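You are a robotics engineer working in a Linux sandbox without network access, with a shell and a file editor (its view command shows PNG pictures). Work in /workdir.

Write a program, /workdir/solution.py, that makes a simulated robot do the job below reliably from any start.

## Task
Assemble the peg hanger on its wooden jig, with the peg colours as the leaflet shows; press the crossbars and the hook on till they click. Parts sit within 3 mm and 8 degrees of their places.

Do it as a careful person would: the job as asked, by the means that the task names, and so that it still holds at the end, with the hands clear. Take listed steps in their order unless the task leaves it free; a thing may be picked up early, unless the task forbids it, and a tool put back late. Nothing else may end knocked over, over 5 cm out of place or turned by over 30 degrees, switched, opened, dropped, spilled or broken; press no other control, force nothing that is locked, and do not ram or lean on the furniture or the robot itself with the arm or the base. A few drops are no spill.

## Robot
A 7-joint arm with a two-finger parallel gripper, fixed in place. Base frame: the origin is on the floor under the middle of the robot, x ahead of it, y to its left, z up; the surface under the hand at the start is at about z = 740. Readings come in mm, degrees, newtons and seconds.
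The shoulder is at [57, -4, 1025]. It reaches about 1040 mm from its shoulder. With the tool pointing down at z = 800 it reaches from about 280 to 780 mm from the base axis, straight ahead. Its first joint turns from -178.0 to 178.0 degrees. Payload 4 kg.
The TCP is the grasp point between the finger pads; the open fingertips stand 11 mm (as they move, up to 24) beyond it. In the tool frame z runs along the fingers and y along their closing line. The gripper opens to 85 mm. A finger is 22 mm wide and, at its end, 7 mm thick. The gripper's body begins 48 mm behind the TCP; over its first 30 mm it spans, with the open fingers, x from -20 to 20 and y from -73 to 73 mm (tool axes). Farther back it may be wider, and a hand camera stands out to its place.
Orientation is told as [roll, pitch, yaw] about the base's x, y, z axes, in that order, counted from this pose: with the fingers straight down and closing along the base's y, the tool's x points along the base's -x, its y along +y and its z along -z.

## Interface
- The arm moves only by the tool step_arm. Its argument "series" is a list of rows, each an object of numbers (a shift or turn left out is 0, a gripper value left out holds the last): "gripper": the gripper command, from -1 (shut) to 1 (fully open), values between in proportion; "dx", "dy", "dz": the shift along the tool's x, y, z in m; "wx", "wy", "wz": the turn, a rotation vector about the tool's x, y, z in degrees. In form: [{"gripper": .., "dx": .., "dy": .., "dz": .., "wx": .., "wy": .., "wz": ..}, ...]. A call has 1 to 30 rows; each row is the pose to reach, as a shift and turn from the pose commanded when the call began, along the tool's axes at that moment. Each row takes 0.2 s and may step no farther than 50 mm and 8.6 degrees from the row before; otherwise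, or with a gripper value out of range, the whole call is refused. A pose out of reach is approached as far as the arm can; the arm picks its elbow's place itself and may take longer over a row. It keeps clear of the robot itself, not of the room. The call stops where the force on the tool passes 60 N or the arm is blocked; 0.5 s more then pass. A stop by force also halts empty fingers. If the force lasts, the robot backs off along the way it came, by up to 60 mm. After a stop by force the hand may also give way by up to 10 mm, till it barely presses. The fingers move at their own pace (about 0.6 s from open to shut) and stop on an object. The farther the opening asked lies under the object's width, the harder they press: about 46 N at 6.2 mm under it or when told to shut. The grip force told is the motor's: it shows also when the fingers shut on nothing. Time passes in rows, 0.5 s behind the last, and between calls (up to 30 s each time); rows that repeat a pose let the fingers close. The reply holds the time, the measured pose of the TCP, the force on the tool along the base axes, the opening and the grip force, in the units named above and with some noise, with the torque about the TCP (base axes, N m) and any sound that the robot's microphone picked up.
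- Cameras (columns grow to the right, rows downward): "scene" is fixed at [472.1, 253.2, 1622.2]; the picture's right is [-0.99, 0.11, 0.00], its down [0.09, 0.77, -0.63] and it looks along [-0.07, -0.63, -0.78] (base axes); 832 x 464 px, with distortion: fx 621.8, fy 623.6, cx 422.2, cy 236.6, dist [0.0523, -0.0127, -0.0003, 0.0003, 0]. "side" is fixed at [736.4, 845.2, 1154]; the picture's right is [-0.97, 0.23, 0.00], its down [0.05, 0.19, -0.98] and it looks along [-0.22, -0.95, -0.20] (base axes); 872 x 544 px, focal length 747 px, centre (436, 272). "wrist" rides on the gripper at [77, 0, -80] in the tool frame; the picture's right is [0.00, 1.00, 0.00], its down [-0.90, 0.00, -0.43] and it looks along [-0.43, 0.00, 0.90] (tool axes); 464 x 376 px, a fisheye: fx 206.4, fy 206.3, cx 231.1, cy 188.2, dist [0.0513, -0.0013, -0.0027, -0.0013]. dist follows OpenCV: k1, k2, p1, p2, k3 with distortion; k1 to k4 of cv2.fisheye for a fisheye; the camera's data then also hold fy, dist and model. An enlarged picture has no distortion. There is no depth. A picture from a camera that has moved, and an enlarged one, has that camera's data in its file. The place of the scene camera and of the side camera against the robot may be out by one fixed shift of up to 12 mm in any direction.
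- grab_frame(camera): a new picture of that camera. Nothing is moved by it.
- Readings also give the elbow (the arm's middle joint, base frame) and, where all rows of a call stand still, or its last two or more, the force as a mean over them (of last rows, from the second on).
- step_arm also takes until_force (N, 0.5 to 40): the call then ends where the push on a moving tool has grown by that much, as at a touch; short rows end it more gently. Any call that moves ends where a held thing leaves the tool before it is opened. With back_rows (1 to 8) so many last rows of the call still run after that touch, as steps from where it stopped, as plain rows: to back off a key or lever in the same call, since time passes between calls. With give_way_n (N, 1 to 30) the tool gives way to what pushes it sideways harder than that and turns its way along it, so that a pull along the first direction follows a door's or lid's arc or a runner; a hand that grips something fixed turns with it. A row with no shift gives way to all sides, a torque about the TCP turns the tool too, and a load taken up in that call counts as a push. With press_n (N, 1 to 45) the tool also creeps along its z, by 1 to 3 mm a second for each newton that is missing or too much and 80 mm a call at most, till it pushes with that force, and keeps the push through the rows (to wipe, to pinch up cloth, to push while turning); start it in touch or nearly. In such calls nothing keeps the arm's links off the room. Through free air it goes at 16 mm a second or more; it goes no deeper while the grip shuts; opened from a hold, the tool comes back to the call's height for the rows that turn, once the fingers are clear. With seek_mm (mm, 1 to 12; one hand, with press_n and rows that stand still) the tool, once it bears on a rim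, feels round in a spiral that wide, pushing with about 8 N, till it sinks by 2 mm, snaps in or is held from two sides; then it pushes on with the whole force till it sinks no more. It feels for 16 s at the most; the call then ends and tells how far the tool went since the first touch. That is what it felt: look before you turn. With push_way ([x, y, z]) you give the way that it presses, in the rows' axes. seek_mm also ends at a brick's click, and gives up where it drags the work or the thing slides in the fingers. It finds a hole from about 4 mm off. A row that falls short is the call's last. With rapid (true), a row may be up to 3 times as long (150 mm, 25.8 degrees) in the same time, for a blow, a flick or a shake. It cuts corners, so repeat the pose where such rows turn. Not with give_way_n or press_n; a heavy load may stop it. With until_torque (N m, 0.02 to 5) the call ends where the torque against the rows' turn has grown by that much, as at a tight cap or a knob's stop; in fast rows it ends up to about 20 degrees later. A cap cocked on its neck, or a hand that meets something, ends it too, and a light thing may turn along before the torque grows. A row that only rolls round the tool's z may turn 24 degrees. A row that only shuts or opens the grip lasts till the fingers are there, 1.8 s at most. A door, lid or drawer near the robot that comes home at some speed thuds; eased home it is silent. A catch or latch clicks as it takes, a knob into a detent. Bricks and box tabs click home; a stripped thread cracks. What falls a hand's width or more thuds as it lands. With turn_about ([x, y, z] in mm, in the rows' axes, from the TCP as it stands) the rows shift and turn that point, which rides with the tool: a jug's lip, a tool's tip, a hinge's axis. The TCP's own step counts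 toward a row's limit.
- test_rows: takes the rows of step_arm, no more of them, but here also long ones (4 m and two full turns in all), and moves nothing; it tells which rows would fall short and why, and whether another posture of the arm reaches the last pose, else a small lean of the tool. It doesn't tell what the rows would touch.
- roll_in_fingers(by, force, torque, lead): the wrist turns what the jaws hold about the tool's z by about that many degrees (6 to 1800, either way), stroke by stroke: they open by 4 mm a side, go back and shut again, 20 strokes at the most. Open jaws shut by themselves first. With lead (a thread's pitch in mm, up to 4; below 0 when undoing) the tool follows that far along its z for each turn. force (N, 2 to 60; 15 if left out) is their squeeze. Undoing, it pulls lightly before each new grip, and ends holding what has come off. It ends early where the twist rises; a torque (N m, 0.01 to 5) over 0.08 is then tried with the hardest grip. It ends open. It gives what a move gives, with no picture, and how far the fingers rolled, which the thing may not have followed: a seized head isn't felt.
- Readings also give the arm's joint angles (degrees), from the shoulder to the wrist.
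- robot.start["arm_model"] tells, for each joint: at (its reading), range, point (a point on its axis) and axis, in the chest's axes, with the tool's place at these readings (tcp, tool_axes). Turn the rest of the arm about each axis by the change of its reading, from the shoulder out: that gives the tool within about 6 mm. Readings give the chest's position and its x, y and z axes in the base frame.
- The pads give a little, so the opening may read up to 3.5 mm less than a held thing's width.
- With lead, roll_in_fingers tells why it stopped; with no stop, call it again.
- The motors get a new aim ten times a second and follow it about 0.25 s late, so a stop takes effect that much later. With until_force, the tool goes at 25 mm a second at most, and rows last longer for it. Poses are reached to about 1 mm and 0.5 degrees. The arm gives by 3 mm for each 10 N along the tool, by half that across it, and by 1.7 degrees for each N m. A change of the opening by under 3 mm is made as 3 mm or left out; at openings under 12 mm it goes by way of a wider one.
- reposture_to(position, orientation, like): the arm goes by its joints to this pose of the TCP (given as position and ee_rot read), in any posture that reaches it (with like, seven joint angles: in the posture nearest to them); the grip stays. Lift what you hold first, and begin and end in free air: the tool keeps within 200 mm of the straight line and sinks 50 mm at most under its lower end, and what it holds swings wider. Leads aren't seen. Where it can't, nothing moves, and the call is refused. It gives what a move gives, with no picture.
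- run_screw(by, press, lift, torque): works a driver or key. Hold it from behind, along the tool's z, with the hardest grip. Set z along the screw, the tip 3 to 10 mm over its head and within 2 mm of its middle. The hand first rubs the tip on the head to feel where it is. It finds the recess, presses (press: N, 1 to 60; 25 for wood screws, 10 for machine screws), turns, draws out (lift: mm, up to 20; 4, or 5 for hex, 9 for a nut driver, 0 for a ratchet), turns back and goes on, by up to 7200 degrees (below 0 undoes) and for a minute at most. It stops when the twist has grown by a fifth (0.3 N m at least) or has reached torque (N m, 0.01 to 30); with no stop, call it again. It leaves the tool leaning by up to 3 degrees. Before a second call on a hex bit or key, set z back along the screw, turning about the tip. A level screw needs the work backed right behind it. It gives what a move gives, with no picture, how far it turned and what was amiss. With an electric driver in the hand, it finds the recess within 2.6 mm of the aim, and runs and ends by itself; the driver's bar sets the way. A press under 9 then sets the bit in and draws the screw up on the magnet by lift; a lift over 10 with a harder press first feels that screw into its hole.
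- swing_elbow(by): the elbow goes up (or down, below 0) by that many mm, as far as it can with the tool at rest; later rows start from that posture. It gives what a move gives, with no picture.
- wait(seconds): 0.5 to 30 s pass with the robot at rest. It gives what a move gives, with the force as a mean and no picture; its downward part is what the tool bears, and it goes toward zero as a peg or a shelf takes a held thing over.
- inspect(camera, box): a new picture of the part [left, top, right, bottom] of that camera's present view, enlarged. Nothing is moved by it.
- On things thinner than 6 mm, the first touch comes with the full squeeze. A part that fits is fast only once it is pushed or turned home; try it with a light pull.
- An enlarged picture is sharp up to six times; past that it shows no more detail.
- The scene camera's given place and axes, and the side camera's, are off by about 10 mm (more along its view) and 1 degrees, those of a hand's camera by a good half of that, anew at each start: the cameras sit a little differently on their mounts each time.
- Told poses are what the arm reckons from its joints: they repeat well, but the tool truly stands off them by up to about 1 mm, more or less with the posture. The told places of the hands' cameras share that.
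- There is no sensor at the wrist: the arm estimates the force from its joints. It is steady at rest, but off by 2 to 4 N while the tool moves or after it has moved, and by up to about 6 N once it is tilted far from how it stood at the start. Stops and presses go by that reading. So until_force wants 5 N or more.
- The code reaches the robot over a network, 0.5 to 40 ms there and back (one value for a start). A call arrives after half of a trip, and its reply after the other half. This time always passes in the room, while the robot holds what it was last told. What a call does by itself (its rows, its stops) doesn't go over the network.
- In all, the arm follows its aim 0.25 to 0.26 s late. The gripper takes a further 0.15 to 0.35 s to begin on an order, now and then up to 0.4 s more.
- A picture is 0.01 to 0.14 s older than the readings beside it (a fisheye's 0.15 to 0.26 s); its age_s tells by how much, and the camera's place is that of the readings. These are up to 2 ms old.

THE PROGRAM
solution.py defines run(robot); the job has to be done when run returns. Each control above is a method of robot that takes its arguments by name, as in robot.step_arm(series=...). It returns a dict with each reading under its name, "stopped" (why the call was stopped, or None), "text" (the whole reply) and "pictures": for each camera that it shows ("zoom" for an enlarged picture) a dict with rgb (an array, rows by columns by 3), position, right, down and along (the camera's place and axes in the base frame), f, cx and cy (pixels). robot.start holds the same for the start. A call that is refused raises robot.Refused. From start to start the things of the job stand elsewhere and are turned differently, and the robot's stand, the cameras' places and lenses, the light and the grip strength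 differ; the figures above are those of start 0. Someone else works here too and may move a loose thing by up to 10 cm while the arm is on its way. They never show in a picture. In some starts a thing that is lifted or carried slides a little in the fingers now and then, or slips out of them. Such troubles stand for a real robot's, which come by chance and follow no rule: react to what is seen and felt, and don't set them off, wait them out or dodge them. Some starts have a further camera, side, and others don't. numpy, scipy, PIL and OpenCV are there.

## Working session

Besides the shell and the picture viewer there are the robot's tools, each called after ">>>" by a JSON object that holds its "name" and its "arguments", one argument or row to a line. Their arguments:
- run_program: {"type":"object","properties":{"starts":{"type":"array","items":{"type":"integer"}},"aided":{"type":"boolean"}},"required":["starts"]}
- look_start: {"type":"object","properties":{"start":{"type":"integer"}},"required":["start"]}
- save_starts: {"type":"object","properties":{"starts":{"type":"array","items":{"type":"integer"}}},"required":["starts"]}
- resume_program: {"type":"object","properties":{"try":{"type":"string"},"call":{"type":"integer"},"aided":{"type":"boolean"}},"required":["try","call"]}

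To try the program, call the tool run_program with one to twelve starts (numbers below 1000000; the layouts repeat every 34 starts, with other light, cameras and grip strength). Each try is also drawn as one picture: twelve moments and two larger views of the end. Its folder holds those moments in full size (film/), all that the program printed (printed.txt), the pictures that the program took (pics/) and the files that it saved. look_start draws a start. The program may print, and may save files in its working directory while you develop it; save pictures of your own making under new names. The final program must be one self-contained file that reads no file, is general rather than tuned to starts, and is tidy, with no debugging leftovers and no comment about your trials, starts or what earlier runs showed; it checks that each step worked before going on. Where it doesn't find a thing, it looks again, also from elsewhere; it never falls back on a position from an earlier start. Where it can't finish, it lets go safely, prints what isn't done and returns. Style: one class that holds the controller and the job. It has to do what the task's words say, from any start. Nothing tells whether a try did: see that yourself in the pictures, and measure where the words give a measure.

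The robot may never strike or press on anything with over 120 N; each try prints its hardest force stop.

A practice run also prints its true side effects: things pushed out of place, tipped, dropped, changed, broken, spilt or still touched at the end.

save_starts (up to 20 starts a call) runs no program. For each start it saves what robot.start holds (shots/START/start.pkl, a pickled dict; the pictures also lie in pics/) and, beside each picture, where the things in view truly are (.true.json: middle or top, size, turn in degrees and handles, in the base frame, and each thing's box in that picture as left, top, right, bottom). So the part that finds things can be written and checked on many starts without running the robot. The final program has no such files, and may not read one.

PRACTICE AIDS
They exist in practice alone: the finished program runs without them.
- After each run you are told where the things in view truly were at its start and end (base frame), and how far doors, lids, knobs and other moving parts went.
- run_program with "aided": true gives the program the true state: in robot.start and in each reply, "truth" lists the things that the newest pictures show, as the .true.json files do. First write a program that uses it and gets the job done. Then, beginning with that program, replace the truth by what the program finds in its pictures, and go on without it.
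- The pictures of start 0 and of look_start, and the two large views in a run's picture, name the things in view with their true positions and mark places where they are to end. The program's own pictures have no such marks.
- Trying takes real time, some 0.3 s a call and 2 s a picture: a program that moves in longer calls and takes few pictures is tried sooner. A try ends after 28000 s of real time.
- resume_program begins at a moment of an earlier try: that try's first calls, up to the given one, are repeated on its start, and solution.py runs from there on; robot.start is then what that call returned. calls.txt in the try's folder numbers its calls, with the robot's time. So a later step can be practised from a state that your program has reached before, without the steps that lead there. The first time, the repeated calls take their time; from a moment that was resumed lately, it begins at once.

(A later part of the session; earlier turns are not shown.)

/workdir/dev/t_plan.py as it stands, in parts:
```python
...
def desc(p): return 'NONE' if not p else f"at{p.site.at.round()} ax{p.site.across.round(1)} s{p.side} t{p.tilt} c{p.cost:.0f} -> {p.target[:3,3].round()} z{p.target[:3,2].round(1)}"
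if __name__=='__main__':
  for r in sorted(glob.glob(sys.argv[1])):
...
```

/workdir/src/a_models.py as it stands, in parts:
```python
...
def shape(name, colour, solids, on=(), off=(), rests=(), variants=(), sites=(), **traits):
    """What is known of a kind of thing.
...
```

```bash
cd /workdir; sed -n '/PICK/,$p' runs/014_start0/log.txt | cut -c1-150
```

```text
#35 PICK spine [372.3 -86.3 0][0 -0 126.5] site [0 0 5] w 16 side 1 tilt 0 cost 1 -> [0 0 70][0 0 0]
#36  step15 g26 [371.9 -85.1 95.1] psi 127 lean 0 err [-0.4 1.2 -0.9] 0.3 F [2 0 0] op 26.7  
#37  fit16 spine v1 sup 0.94 [372.2 -85.9 0][0 -0 126.5] d [-0.2 0.4 -0] [-0 -0 0]
#38  step3  [372 -85.9 85.8] psi 127 lean 0 err [-0.1 0 -0.2] 0.2 F [1 -2 1] op 26.7  
#39  step17 uf [372.2 -85.8 26] psi 127 lean 0 err [0 0.1 0] 0.2 F [0 -2 0] op 26.7  
#40  step3 g0 [372.1 -85.9 26.1] psi 127 lean 0 err [-0 0.1 0.1] 0.2 F [1 0 0] op 15.8  
#41  step7  [372.5 -86.3 66.2] psi 127 lean 0 err [0.4 -0.4 0.2] 0.2 F [1 0 -3] op 15.8  
#41 INSERT spine
#43  step27  [-0.2 -0.3 119.3] psi 0 lean 0 err [-0.3 -0.3 -0.8] 0.1 F [1 0 2] op 15.8  
#44  fit17 spine v1 sup 0.85 [-0 0.2 26.4][0.3 179.2 0.2] d [0.1 0.2 0.3] [-0 -0.8 -0.2]
#45  fit18 jig v1 sup 0.86 [0.2 -0.2 0][0 0 0] d [0.2 -0.2 0] [0 0 0]
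#46  step3  [-0 -0.5 107.9] psi -0 lean 1 err [-0.6 0.1 -0.5] 0.3 F [0 0 1] op 15.8  
#47  step3  [-0.1 -0.5 108] psi -0 lean 1 err [-0.7 -0 -0.4] 0.3 F [0 0 1] op 15.8  
#48  step3  [0.8 -0.4 107.8] psi 0 lean 1 err [0.2 0.1 -0.6] 0.4 F [-1 0 -1] op 15.8  
#49  step14 uf [0.5 -0.6 99.5] psi 0 lean 0 err [-0.1 -0.1 5.6] 0.6 F [0 0 2] op 15.8 stopped in row 12: the force on the tool changed by as much as w
#49   in at [0.4 -0.4 3.1][-0.2 -0.5 0.2]
#50  step1  [0.7 -0.8 99.2] psi -0 lean 0 err [0.1 -0.1 1.2] 0.1 F [0 0 5] op 15.8  
#51  step3 g24 [0.8 -0.6 97.4] psi -0 lean 1 err [0.3 -0 -0.6] 0.5 F [2 -2 0] op 23.8  
#52  step7  [2.4 -1.2 167.4] psi -0 lean 1 err [0.7 -0.3 0] 0.5 F [1 -1 -3] op 23.8  
#53  fit19 spine v1 sup 0.93 [-0.1 -0.7 69.8][-0.2 0.2 0.1] d [-0.1 -0.6 -0.2] [-0.2 0.2 0.1]
#53 PICK crossbar [267.7 -17.9 -0][-0 0 90] site [0 0 4] w 19 side 1 tilt 0 cost 0 -> [75 0 80][0 0 90]
#54  step17 g29 [267.5 -19.4 93.8] psi 90 lean 1 err [-0.2 -1.5 -2.1] 0.6 F [1 0 0] op 28.7  
#55  step3  [267.7 -17.7 95.7] psi 90 lean 0 err [0 0.1 -0.2] 0.3 F [1 0 -1] op 28.7  
#56  fit20 crossbar v1 sup 0.96 [267.9 -17.6 -0][-0 0 90.1] d [0.3 0.2 0] [-0 -0 0]
#57  step3  [268.2 -17.2 86.1] psi 90 lean 0 err [0.2 0.4 0.2] 0.4 F [2 -1 0] op 28.7  
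#58  step18 uf [267.6 -17.2 26.2] psi 90 lean 0 err [-0.3 0.4 0.3] 0.3 F [1 -2 2] op 28.7  
#59  step3 g0 [267.6 -17.2 26.4] psi 90 lean 0 err [-0.3 0.4 0.5] 0.3 F [1 -1 2] op 19.1  
#60  step6  [267.5 -17.2 66.1] psi 90 lean 0 err [-0.4 0.5 0.2] 0.2 F [0 -1 -3] op 19.1  
#60 INSERT crossbar
#61  step10  [75.3 0.7 141.7] psi 90 lean 0 err [0.3 0.3 0.3] 0.1 F [1 -1 1] op 19.1  
#62  fit21 crossbar v1 sup 0.79 [0.7 0 26.2][0.2 -179.8 -0.1] d [0.2 0 -0.3] [-0 0 -0.1]
#63  fit22 spine v1 sup 0.90 [-0.2 -0.4 70][0 0 0] d [-0.2 -0.4 0] [0 0 0]
#64  step3  [74.8 0.4 128.8] psi 90 lean 0 err [-0.1 0.2 -0.3] 0.2 F [1 2 1] op 18.8  
#65  step17 uf [74.9 0 107.8] psi 90 lean 0 err [0 -0.2 4.2] 0.2 F [0 1 2] op 18.8 stopped in row 17: the force on the tool changed by as much as was 
#65   in at [-0.6 0.2 1.7][0.1 -0.1 0.1]
#66  step3  [74.9 -0.3 107.7] psi 90 lean 0 err [-0 -0.3 2.9] 0.1 F [-1 2 6] op 18.8  
#67  step3  [74.9 -0.3 107.6] psi 90 lean 0 err [-0 -0.3 5.8] 0.1 F [-2 3 11] op 18.8  
#68  step3  [74.9 -0.1 106.6] psi 90 lean 0 err [-0.1 -0.1 7.8] 0.1 F [-4 4 16] op 18.8  ['heard: snap']
#69  step1  [74.9 0.1 106.6] psi 90 lean 0 err [0 0.1 1.5] 0.1 F [-2 1 6] op 18.8  
#70  step3 g27 [74.9 0.2 106.6] psi 90 lean 0 err [0.1 0.2 1.5] 0.1 F [0 0 0] op 27.1  
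#71  step8  [75.4 0 176.4] psi 90 lean 0 err [0.3 -0 -0.2] 0.0 F [0 0 -1] op 27.1  
#72  fit23 crossbar v1 sup 0.95 [74.8 -0.5 80.7][-0.3 0.2 90.1] d [-0.2 -0.5 0.7] [-0.3 -0 0.1]
#72 PICK crossbar [204.5 67.2 -0][-0 -0 -110.4] site [0 0 4] w 19 side -1 tilt 0 cost 1 -> [0 0 80][-0 -0 -90]
#73  step8 g29 [203.6 67 95.4] psi 70 lean 0 err [-1 -0.1 -0.5] 0.2 F [-1 0 0] op 30.4  
#74  fit24 crossbar v1 sup 0.96 [204.8 67.5 -0][0 0 -110.5] d [0.2 0.3 0] [0 -0 -0]
#75  step3  [205 67.2 85.8] psi 70 lean 0 err [0.2 -0.3 -0.1] 0.2 F [-1 0 0] op 30.4  
#76  step17 uf [205.1 66.9 26.1] psi 70 lean 0 err [0.3 -0.6 0.2] 0.1 F [0 -1 1] op 30.4  
#77  step3 g0 [205.2 66.8 26.1] psi 70 lean 0 err [0.4 -0.6 0.2] 0.2 F [0 -1 1] op 18.8  
#78  step6  [205.2 67.4 65.8] psi 70 lean 0 err [0.4 -0.1 -0.1] 0.2 F [1 -1 -3] op 18.8  
#78 INSERT crossbar
#79  step11  [-0.4 -0.6 140.5] psi 90 lean 0 err [-0.4 -0.2 -0.6] 0.3 F [0 2 0] op 18.8  
#80  fit25 crossbar v1 sup 0.93 [-0.2 -0 25.9][-180 -0.1 -0.4] d [0.4 -0 -0.2] [0 -0 -0]
#81  fit26 spine v1 sup 0.91 [-0.2 -0.5 70][0 -0 0.1] d [-0.2 -0.5 -0] [0 -0 0.1]
#82  step3  [0.1 0.4 127.7] psi 90 lean 0 err [0.4 1 -1.2] 0.0 F [1 0 -2] op 18.8  
#83  step3  [-0.2 -0.9 129.2] psi 90 lean 0 err [0.1 -0.3 0.3] 0.0 F [0 1 -1] op 18.8  
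#84  step17 uf [-0.1 -0.7 107.4] psi 90 lean 0 err [0.2 -0.1 4] 0.0 F [-1 2 0] op 18.8 stopped in row 14: the force on the tool changed by as much as 
#84   in at [0.6 -0.1 1.5][0 0 0.1]
#85  step3  [-0.2 -0.9 107.3] psi 90 lean 0 err [-0.1 -0.2 2.9] 0.0 F [-2 3 5] op 18.8  
#86  step3  [-0.2 -0.9 107.3] psi 90 lean 0 err [-0.1 -0.2 5.9] 0.1 F [-3 4 10] op 18.8  
#87  step3  [-0.2 -0.9 107.2] psi 90 lean 0 err [-0.1 -0.2 8.8] 0.1 F [-4 6 15] op 18.8  
#88  step3  [-0.2 -0.8 107.2] psi 90 lean 0 err [-0.1 -0.1 11.8] 0.2 F [-5 7 20] op 18.8  
#89  step3  [-0.2 -0.8 107.1] psi 90 lean 0 err [-0.1 -0.1 14.7] 0.2 F [-6 8 25] op 18.8  
#90  step3  [-0.3 -0.9 107] psi 90 lean 1 err [-0.2 -0.2 17.6] 0.3 F [-8 10 30] op 18.8  
#91  step3  [-0.4 -0.8 107.3] psi 90 lean 0 err [-0.1 0.1 1.8] 0.1 F [-2 2 4] op 18.8  
#92  step3 g27 [-0.2 -0.7 107.4] psi 90 lean 0 err [0.1 0.2 1.9] 0.1 F [-1 1 0] op 27.1  
#93  step8  [-0.3 -0.6 177.7] psi 90 lean 0 err [0.1 -0.4 0.3] 0.0 F [0 -1 -1] op 27.1  
#94  fit27 crossbar v1 sup 0.93 [-0.6 -0.5 81.6][-0.1 -0.3 -89.9] d [-0.6 -0.5 1.6] [-0.3 -0.1 0.1]
#94 PRESS_HOME
#95  step4 g10 [-0.6 -0.2 182.1] psi 90 lean 0 err [-0.6 -0.2 0.1] 0.3 F [0 0 -1] op 10.6  
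#96  step3  [0.5 0 177.2] psi 90 lean 0 err [0.5 0 0.2] 0.3 F [0 -1 0] op 10.6  
#97  step22 uf [0.3 -0.6 113.2] psi 90 lean 0 err [0.3 -0.6 4.2] 0.2 F [1 1 2] op 10.6 stopped in row 21: the force on the tool changed by as much as 
#98  step3  [0.2 -0.7 113.1] psi 90 lean 0 err [-0.1 -0.1 2.9] 0.1 F [0 2 6] op 10.6  
#99  step3  [0.2 -0.7 113] psi 90 lean 0 err [-0.1 -0.1 5.8] 0.1 F [-1 4 11] op 10.6  
#100  step3  [0.1 -0.7 113] psi 90 lean 0 err [-0.1 -0.1 8.8] 0.1 F [-2 5 16] op 10.6  
#101  step3  [0.1 -0.7 112.9] psi 90 lean 0 err [-0.2 -0.1 11.7] 0.2 F [-3 6 21] op 10.6  
#102  step3  [0.1 -0.7 112.8] psi 90 lean 0 err [-0.2 -0.1 14.6] 0.2 F [-4 8 26] op 10.6  
#103  step3  [-0 -0.6 112.7] psi 90 lean 1 err [-0.3 0 17.5] 0.3 F [-5 9 31] op 10.6  
#104  step3  [0.3 -0.3 111.9] psi 90 lean 0 err [0 0.3 19.7] 0.1 F [-6 9 34] op 10.9  ['heard: snap']
#105  step3  [0.3 -0.4 112] psi 90 lean 0 err [0.1 -0.1 1.6] 0.1 F [0 1 5] op 10.6  
#106  step6  [-0.2 -0.2 182.2] psi 90 lean 0 err [-0.2 -0.2 0.2] 0.2 F [1 0 -4] op 10.6  
#107  fit28 crossbar v1 sup 0.96 [-0.2 -0.5 80.9][-0.2 -0.3 -90] d [-0.2 -0.5 0.9] [-0.4 -0.1 0]
#107 PICK crossbar [28.8 110 0][-0 -0 -168.7] site [0 0 4] w 19 side -1 tilt 0 cost 11 -> [-75 0 80][-0 -0 -90]
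#108  step16 g29 [28.5 109.6 95.2] psi 12 lean 0 err [-0.4 -0.4 -0.7] 0.3 F [0 0 1] op 29.0  
#109  fit29 crossbar v1 sup 0.96 [29.3 110 0][0 0 -168.7] d [0.4 -0 0] [0 -0 -0]
#110  step3  [29.2 109.8 85.9] psi 11 lean 0 err [-0.1 -0.1 0] 0.2 F [1 0 0] op 29.0  
#111  step18 uf [29.6 110 25.9] psi 11 lean 0 err [0.3 0.1 0] 0.2 F [-1 0 1] op 29.0  
#112  step3 g0 [29.6 110 26] psi 11 lean 0 err [0.3 0.1 0.1] 0.2 F [-1 0 1] op 18.8  
#113  step7  [29.4 109.9 66] psi 11 lean 0 err [0.2 -0.1 0.1] 0.2 F [0 -1 -1] op 18.8  
#113 INSERT crossbar
#114  step17  [-74.5 0.6 141] psi 90 lean 0 err [0.5 0.3 0] 0.1 F [-1 2 0] op 18.8  
#115  fit30 crossbar v1 sup 0.91 [0.4 -0 25.7][179.9 -0.1 0.1] d [0.1 -0 -0.3] [0 0 0.1]
#116  fit31 spine v1 sup 0.88 [0 -0.2 70][0 -0 0.1] d [0 -0.2 -0] [0 -0 0.1]
#117  step3  [-75 -0.5 128.5] psi 90 lean 0 err [0 -0.6 -0.2] 0.2 F [-1 1 0] op 18.8  
#118  step17 uf [-74.9 -0.6 107.2] psi 90 lean 0 err [0.2 -0.7 4] 0.3 F [0 2 7] op 18.8  
#118   in at [1.1 0.1 1.5][-0.1 -0.2 0.2]
#119  step3  [-75 -0.8 107.1] psi 90 lean 0 err [0.1 -0.9 6.9] 0.3 F [-2 3 12] op 18.8  
#120  step3  [-75 -0.7 107] psi 90 lean 0 err [0 -0.8 9.8] 0.3 F [-2 5 17] op 18.8  
#121  step3  [-75.3 -0.1 105.7] psi 90 lean 0 err [-0.2 -0.2 11.5] 0.4 F [-3 6 21] op 18.8  ['heard: snap']
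#122  step2  [-75.3 -0 105.7] psi 90 lean 0 err [-0.1 0.1 1.5] 0.1 F [0 1 7] op 18.8  
#123  step3 g27 [-75.3 -0 103.9] psi 90 lean 0 err [-0.1 0.1 -0.3] 0.1 F [0 1 2] op 27.1  
#124  step7  [-75.5 0.3 173.9] psi 90 lean 0 err [-0.1 -0.1 0] 0.0 F [1 -1 0] op 27.1  
#125  fit32 crossbar v1 sup 0.96 [-75.2 -0.4 80.5][-0.1 -0.3 -89.7] d [-0.2 -0.4 0.5] [-0.2 -0.1 0.3]
#125 PICK red peg [-304.4 10.2 6][0 0 -0] site [0 0 62] w 12 side -1 tilt 0 cost 0 -> [75 -68 31][0 0 0]
#126  step16 g21 [-304.8 10.4 158.5] psi -180 lean 0 err [-0.5 0.3 -0.5] 0.1 F [1 1 -1] op 21.1  
#127  fit33 red peg v1 sup 0.94 [-305 9.8 6][0 0 0] d [-0.7 -0.4 0] [-0 -0 0.1]
#128  step3  [-304.9 9.5 149.3] psi -180 lean 0 err [0.1 -0.3 0.3] 0.0 F [1 0 -1] op 21.1  
#129  step18 uf [-304.9 9.9 89.2] psi -180 lean 0 err [0.1 0.2 0.2] 0.1 F [-1 1 1] op 21.1  
#130  step3 g0 [-304.9 9.9 89.3] psi -180 lean 0 err [0.1 0.2 0.3] 0.1 F [-1 1 1] op 11.9  
#131  step7  [-304.8 9.9 128.7] psi -180 lean 0 err [0.3 0.2 -0.3] 0.1 F [-1 -1 -3] op 11.9  
#131 INSERT red peg
#132  step16  [75.4 -68 187.7] psi -180 lean 0 err [0.3 0 0.4] 0.0 F [0 0 -1] op 11.9  
#133  fit34 red peg v1 sup 0.44 [-2 0.2 83.4][179.6 -0.1 4.1] d [-0.3 -0 0.1] [-0.2 -2.6 -0]
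#133  fit35 red peg v1 sup 0.42 [-3.3 -0 86.4][-179.7 -0.3 -3.3] d [-1.9 0.1 3.1] [0.4 -2.1 0.2]
#133  fit36 red peg v1 sup 0.44 [-3.3 -0 86.4][-179.7 -0.2 -3.3] d [3.3 0.1 3.6] [0.3 7.9 0.1]
#133  fit37 red peg v1 sup 0.19 [4.8 -0.3 89.2][-179.1 0 10.9] d [-4.4 -0 6.5] [0.6 -3 -0.1]
#133  fit38 red peg v1 sup 0.44 [-3.2 -0 86.2][-179.7 -0.2 -3.4] d [9.5 0.1 5.1] [0.3 19.8 0.2]
#133  fit39 red peg v1 sup 0.17 [12.2 -0.6 88.8][-177.8 -0.1 22.4] d [-7.2 -0.2 8.7] [0.9 -7.7 -0.1]
#133  fit40 red peg v1 sup 0.18 [-42 -0.2 74.4][-168.2 0.8 -61.9] d [-3.1 0 4.5] [0.9 -5.4 -0.2]
#133  fit41 red peg v1 sup 0.26 [38.3 -0.7 79.5][-166.5 0.3 66.2] d [-1.6 -0.3 10.6] [0.8 8.4 -0.5]
#133  fit42 red peg v1 sup 0.26 [-1.1 0.3 81.7][179.4 -0.7 -3.7] d [6.7 -0.1 -1.6] [-0.5 2.4 -0.4]
#133  fit43 red peg v1 sup 0.27 [0.3 0.3 78.9][179.1 -0.2 -10.6] d [10.8 -0.1 -3.8] [-0.4 16.8 -0.2]
#133  fit44 red peg v1 sup 0.26 [-0.1 0.3 79.7][179.2 -0.6 -7.7] d [0.9 -0.1 -3.1] [-0.6 -5 -0.3]
#133  fit45 red peg v1 sup 0.03 [-4.2 0.2 80.3][179.4 0.1 13.3] d [21.2 0.1 -0.5] [-0.1 13.6 0.1]
#133  fit46 red peg v1 sup 0.02 [5.8 0.3 79.7][178.3 0.1 -21.9] d [-4.5 -0 -0.5] [-0.3 -8 0.1]
#133  fit47 red peg v1 sup 0.00 [-45.4 0.1 71.8][171.6 -0 54.1] d [-0 -0 0] [-0 -0 0]
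#133  fit48 red peg v1 sup 0.27 [2.5 0.2 74.1][179.1 -0.1 -13.4] d [-10.7 -0.1 -3.4] [-0.3 -26.4 -0]
#133  fit49 red peg v1 sup 0.45 [-4.4 -0 88.2][-178.3 0.6 -22.2] d [-5.1 0.1 5.9] [0.4 -14.2 -0.3]
#133  fit50 red peg v1 sup 0.45 [-3.5 -0.1 86.1][-178 0.4 -22.9] d [1.3 0.2 4.3] [0.7 -4.7 -0.2]
#133  fit51 red peg v1 sup 0.21 [8.7 -0.4 89.4][-178.5 0.2 17.2] d [-11.8 -0.1 7.2] [0.7 1 -0.2]
#133  fit52 red peg v1 sup 0.44 [-4.2 -0 87.8][-178.2 0.5 -22.4] d [6.5 0.1 7.7] [0.5 7.7 -0.2]
#133  fit53 red peg v1 sup 0.23 [25.6 -0.9 86.4][-173.5 1 44.4] d [-10.6 -0.3 9.3] [0.8 6.7 -0.8]
#133  fit54 red peg v1 sup 0.15 [-31.1 -0.4 73.6][-171.8 0.3 -50.2] d [-4.8 0.1 1] [1.1 2.4 0.2]
#133  fit55 red peg v1 sup 0.24 [38 -0.8 79.2][-167.1 0.6 64.8] d [-10.5 -0.3 9.9] [0.7 7.4 -0.6]
#133  fit56 red peg v1 sup 0.00 [-18.1 0.1 83.3][179.9 -0 0] d [-0 0 -0] [0 -0 -0]
#133  fit57 red peg v1 sup 0.01 [-19.9 -0.5 85.8][-177.2 -0 -29.7] d [14.2 -0.4 4.7] [0.4 -9 0.1]
#133  fit58 red peg v1 sup 0.00 [-7.1 0.1 82.4][179.2 0 -15.7] d [-0 0 0] [0 0 -0]
#133  fit59 red peg v1 sup 0.46 [-4 0.1 87.9][-179.8 0.2 -3] d [26.6 0.1 6.9] [0.2 20.1 -0.1]
#133  fit60 red peg v1 sup 0.00 [19.5 -1.5 87.1][-176 -2 5.5] d [24.2 0.7 6] [4.2 -18.4 0.5]
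#133  fit61 red peg v1 sup 0.00 [-54.4 0.1 71.8][171.6 -0 54.1] d [-0 0 0] [-0 -0 0]
#133  fit62 red peg v1 sup 0.04 [34.5 -0.3 79.8][-172 -0.6 50] d [17.5 0 7.1] [1 -2.6 0.1]
#133  fit63 red peg v1 sup 0.44 [-3 -0 85][-178 0.4 -23.3] d [-12.4 0.2 2.8] [0.6 -14.9 -0.2]
#133  fit64 red peg v1 sup 0.44 [-3 -0 85.1][-178 0.7 -23.2] d [-7.2 0.2 3.4] [0.6 -4.9 -0.4]
#133  fit65 red peg v1 sup 0.43 [-2.5 -0 83.9][-177.9 0.5 -23.6] d [-17 0.2 2.1] [0.6 -25.1 -0.4]
#133  fit66 red peg v1 sup 0.43 [-2.8 -0 84.6][-177.9 0.6 -23.4] d [-0.8 0.2 4.7] [0.7 7 -0.2]
#133  fit67 red peg v1 sup 0.22 [38.6 0.1 83.1][173.8 -0.6 -46.4] d [-7.1 0.1 6.3] [-0.1 7.9 -0.4]
#133  fit68 red peg v1 sup 0.01 [-19.9 0.7 72.5][171.8 -0.2 49.2] d [-3 -0.1 -0.3] [-1.2 3.1 -0.5]
#133  fit69 red peg v1 sup 0.33 [50 0.4 72.6][160.9 0.4 -79.9] d [-11.6 0.2 7.8] [-0.2 17.8 0.3]
#134  fit70 crossbar v1 sup 0.51 [77.2 -0.7 80][0 -0 90.2] d [2.2 -0.7 0] [0 0 0.2]
#135  step3  [79 -68.2 180.5] psi -180 lean 2 err [0.6 0.2 0.6] 0.2 F [0 0 0] op 11.9  
#136  step3  [78.3 -68.8 180.3] psi -180 lean 2 err [-0.1 -0.3 0.4] 0.2 F [1 0 1] op 11.9  
#137  step26 uf [78.4 -69.6 124.5] psi -180 lean 2 err [-0 -1.1 8.1] 0.0 F [0 0 3] op 11.9 stopped in row 23: the force on the tool changed by as much
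#137   in at [2.3 -1.8 5.5][0 0 0.2]
#138  step1  [78.1 -69.3 124.4] psi -180 lean 2 err [-0.3 0.3 1.4] 0.1 F [1 1 5] op 11.9  
#139  step3 g20 [78.5 -68.4 123.2] psi -180 lean 2 err [0.1 1.2 0.2] 0.1 F [1 0 0] op 19.5  
#140  step8  [75.4 -66.9 192.9] psi -180 lean 2 err [-0.8 1.2 -0.3] 0.0 F [1 1 -1] op 19.5  
#141  fit71 red peg v1 sup 0.00 [75 -68 31][0 0 0] d [0 0 0] [0 0 0]
```

View /workdir/runs/014_start0/film.png

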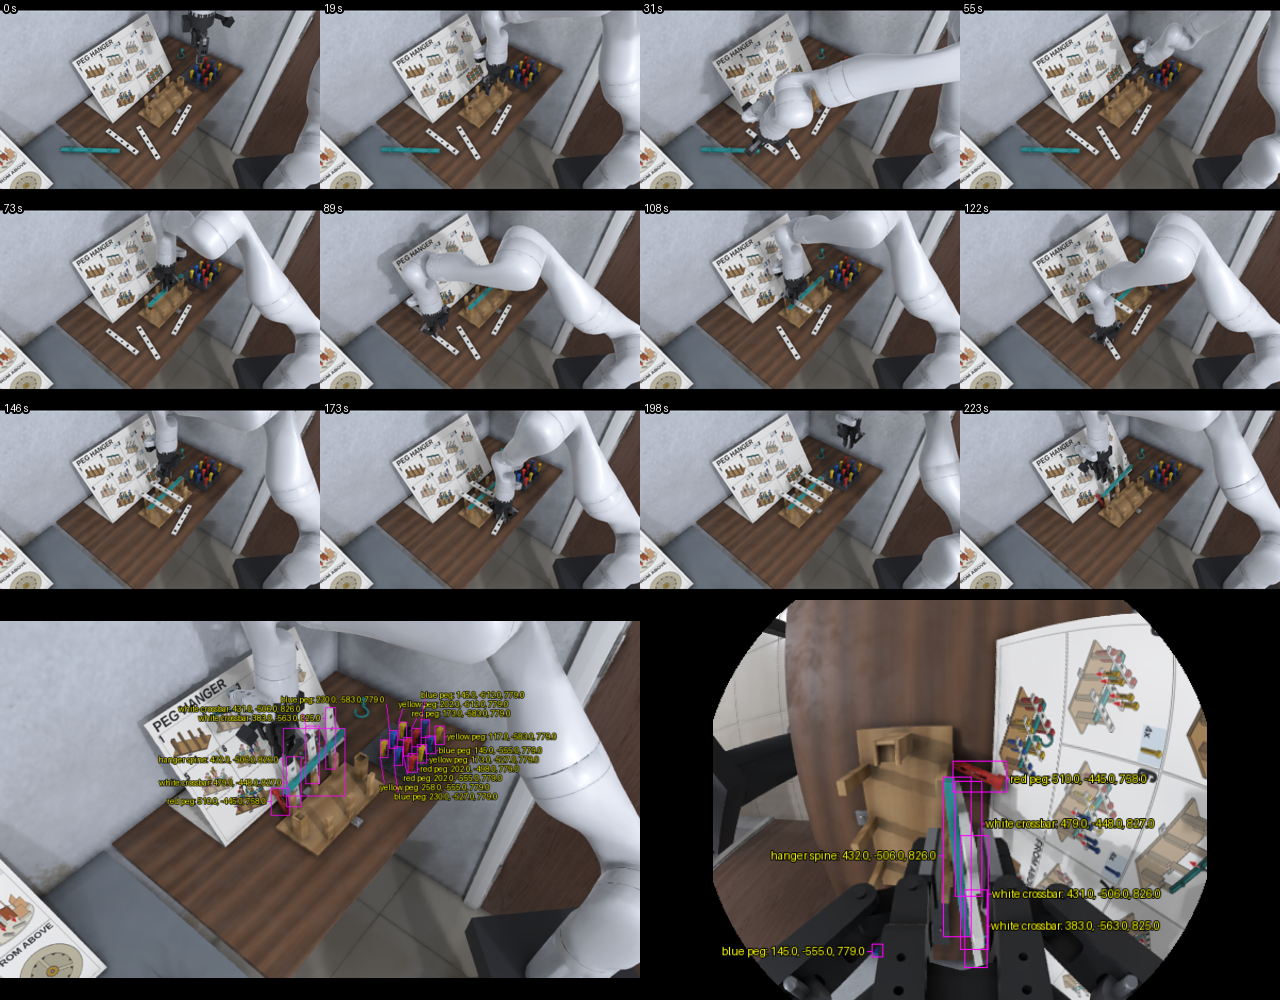

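```bash
cd /workdir && cat > /tmp/a.py <<'E'
import cv2,sys,numpy as np
def sheet(files,h=420,w=1500,out='v/a.png'):
    rows=[[]]
    for f in files:
        im=cv2.imread(f); s=min(h/im.shape[0],w/2/im.shape[1]*1.0); im=cv2.resize(im,None,fx=s,fy=s,interpolation=cv2.INTER_AREA if s<1 else cv2.INTER_CUBIC)
        cv2.putText(im,f.split('/')[-1][:-4],(3,14),0,0.5,(0,255,255),1); im=np.pad(im,((0,h-im.shape[0]),(0,2),(0,0)))
        if sum(i.shape[1] for i in rows[-1])+im.shape[1]>w: rows.append([])
        rows[-1].append(im)
    rows=[np.hstack(r) for r in rows]; W=max(r.shape[1] for r in rows)
    cv2.imwrite(out,np.vstack([np.pad(r,((0,2),(0,W-r.shape[1]),(0,0))) for r in rows]))
if __name__=='__main__':
    import glob
    h=int(sys.argv[1]); run=glob.glob(f'runs/{sys.argv[2]}*')[0]
    sheet([f'{run}/fit{a}.jpg' if a.isdigit() else f'{run}/{a}' for a in sys.argv[3:]],h)
E
cp /tmp/a.py dev/sheet.py; python dev/sheet.py 460 014 33 34 70 32; ls runs/014_start0/film runs/014_start0/pics | tail -22
```

```text
099_zoom.json
099_zoom.png
115_zoom.json
115_zoom.png
130_zoom.json
130_zoom.png
132_zoom.json
132_zoom.png
139_zoom.json
139_zoom.png
140_zoom.json
140_zoom.png
150_zoom.json
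150_zoom.png
153_zoom.json
153_zoom.png
160_zoom.json
160_zoom.png
161_zoom.json
161_zoom.png
169_zoom.json
169_zoom.png
```

View /workdir/v/a.png

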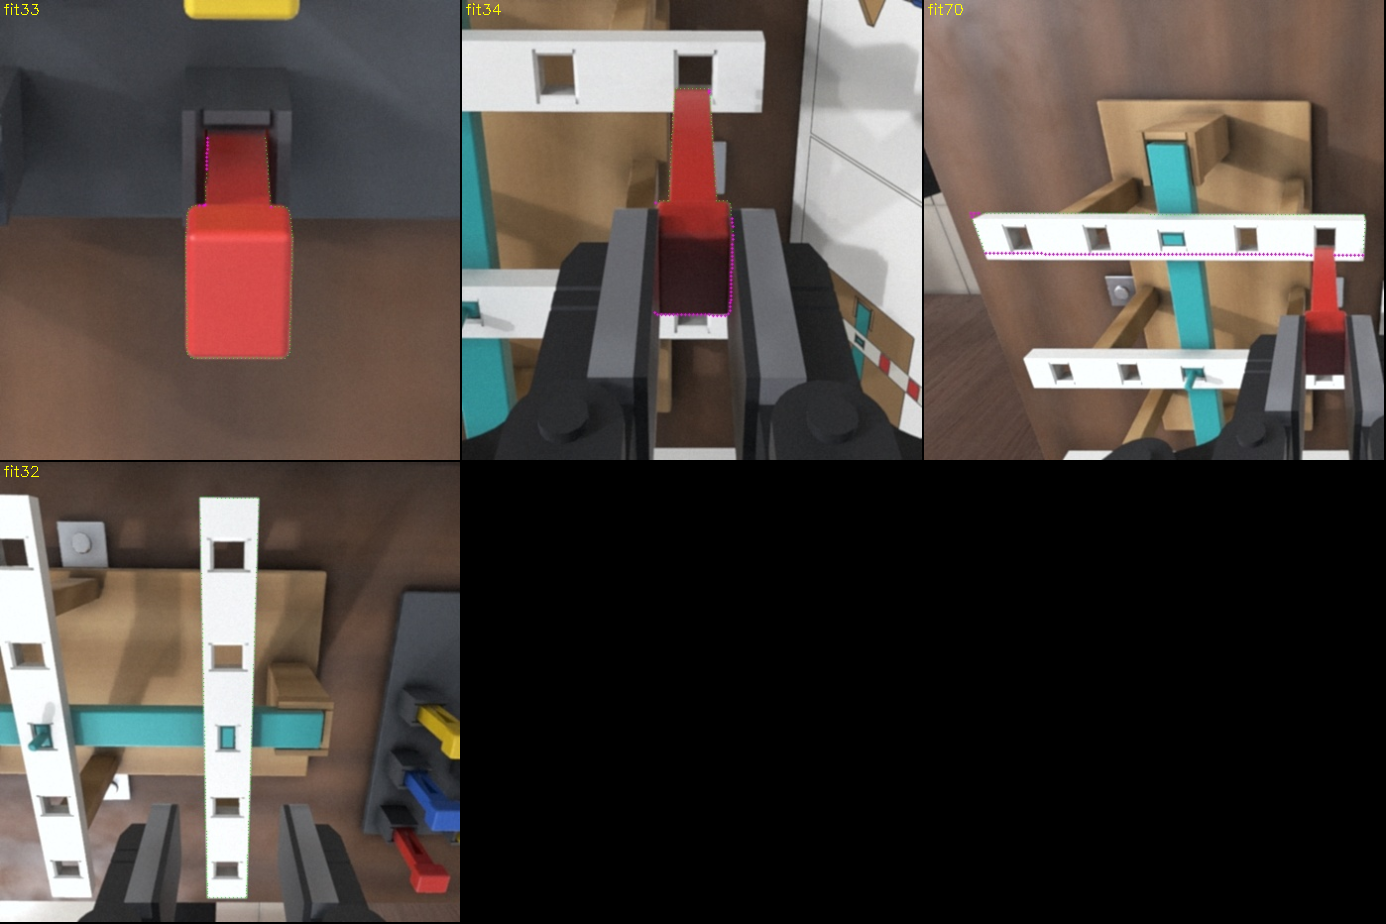

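```bash
cd /workdir && python - <<'E'
import cv2,numpy as np
im=cv2.imread('runs/014_start0/pics/160_zoom.png')[:,:,::-1]; print(im.shape)
h,w=im.shape[:2]; s=h/460
for y in (150,215,270,300): print(y,[tuple(int(v) for v in im[int(y*s),int(x*s)]) for x in (160,185,192,198,230,268,274,285,300)])
big=cv2.resize(im[int(20*s):int(130*s),int(40*s):int(320*s),::-1],None,fx=5/s,fy=5/s,interpolation=cv2.INTER_CUBIC)
cv2.imwrite('v/a.png',big)
E
```

```text
(464, 464, 3)
150 [(128, 100, 71), (106, 81, 57), (111, 86, 58), (119, 90, 64), (174, 51, 45), (53, 43, 39), (65, 53, 46), (68, 52, 45), (64, 48, 42)]
215 [(105, 104, 110), (95, 94, 95), (43, 42, 43), (114, 48, 47), (152, 42, 36), (95, 60, 63), (46, 45, 46), (106, 106, 111), (108, 106, 112)]
270 [(105, 103, 110), (47, 45, 46), (52, 39, 43), (36, 14, 16), (49, 28, 29), (77, 49, 51), (69, 53, 56), (49, 47, 49), (104, 105, 109)]
300 [(105, 105, 110), (45, 43, 45), (68, 50, 51), (45, 25, 23), (50, 30, 33), (70, 44, 44), (80, 59, 60), (44, 44, 45), (108, 107, 113)]
```

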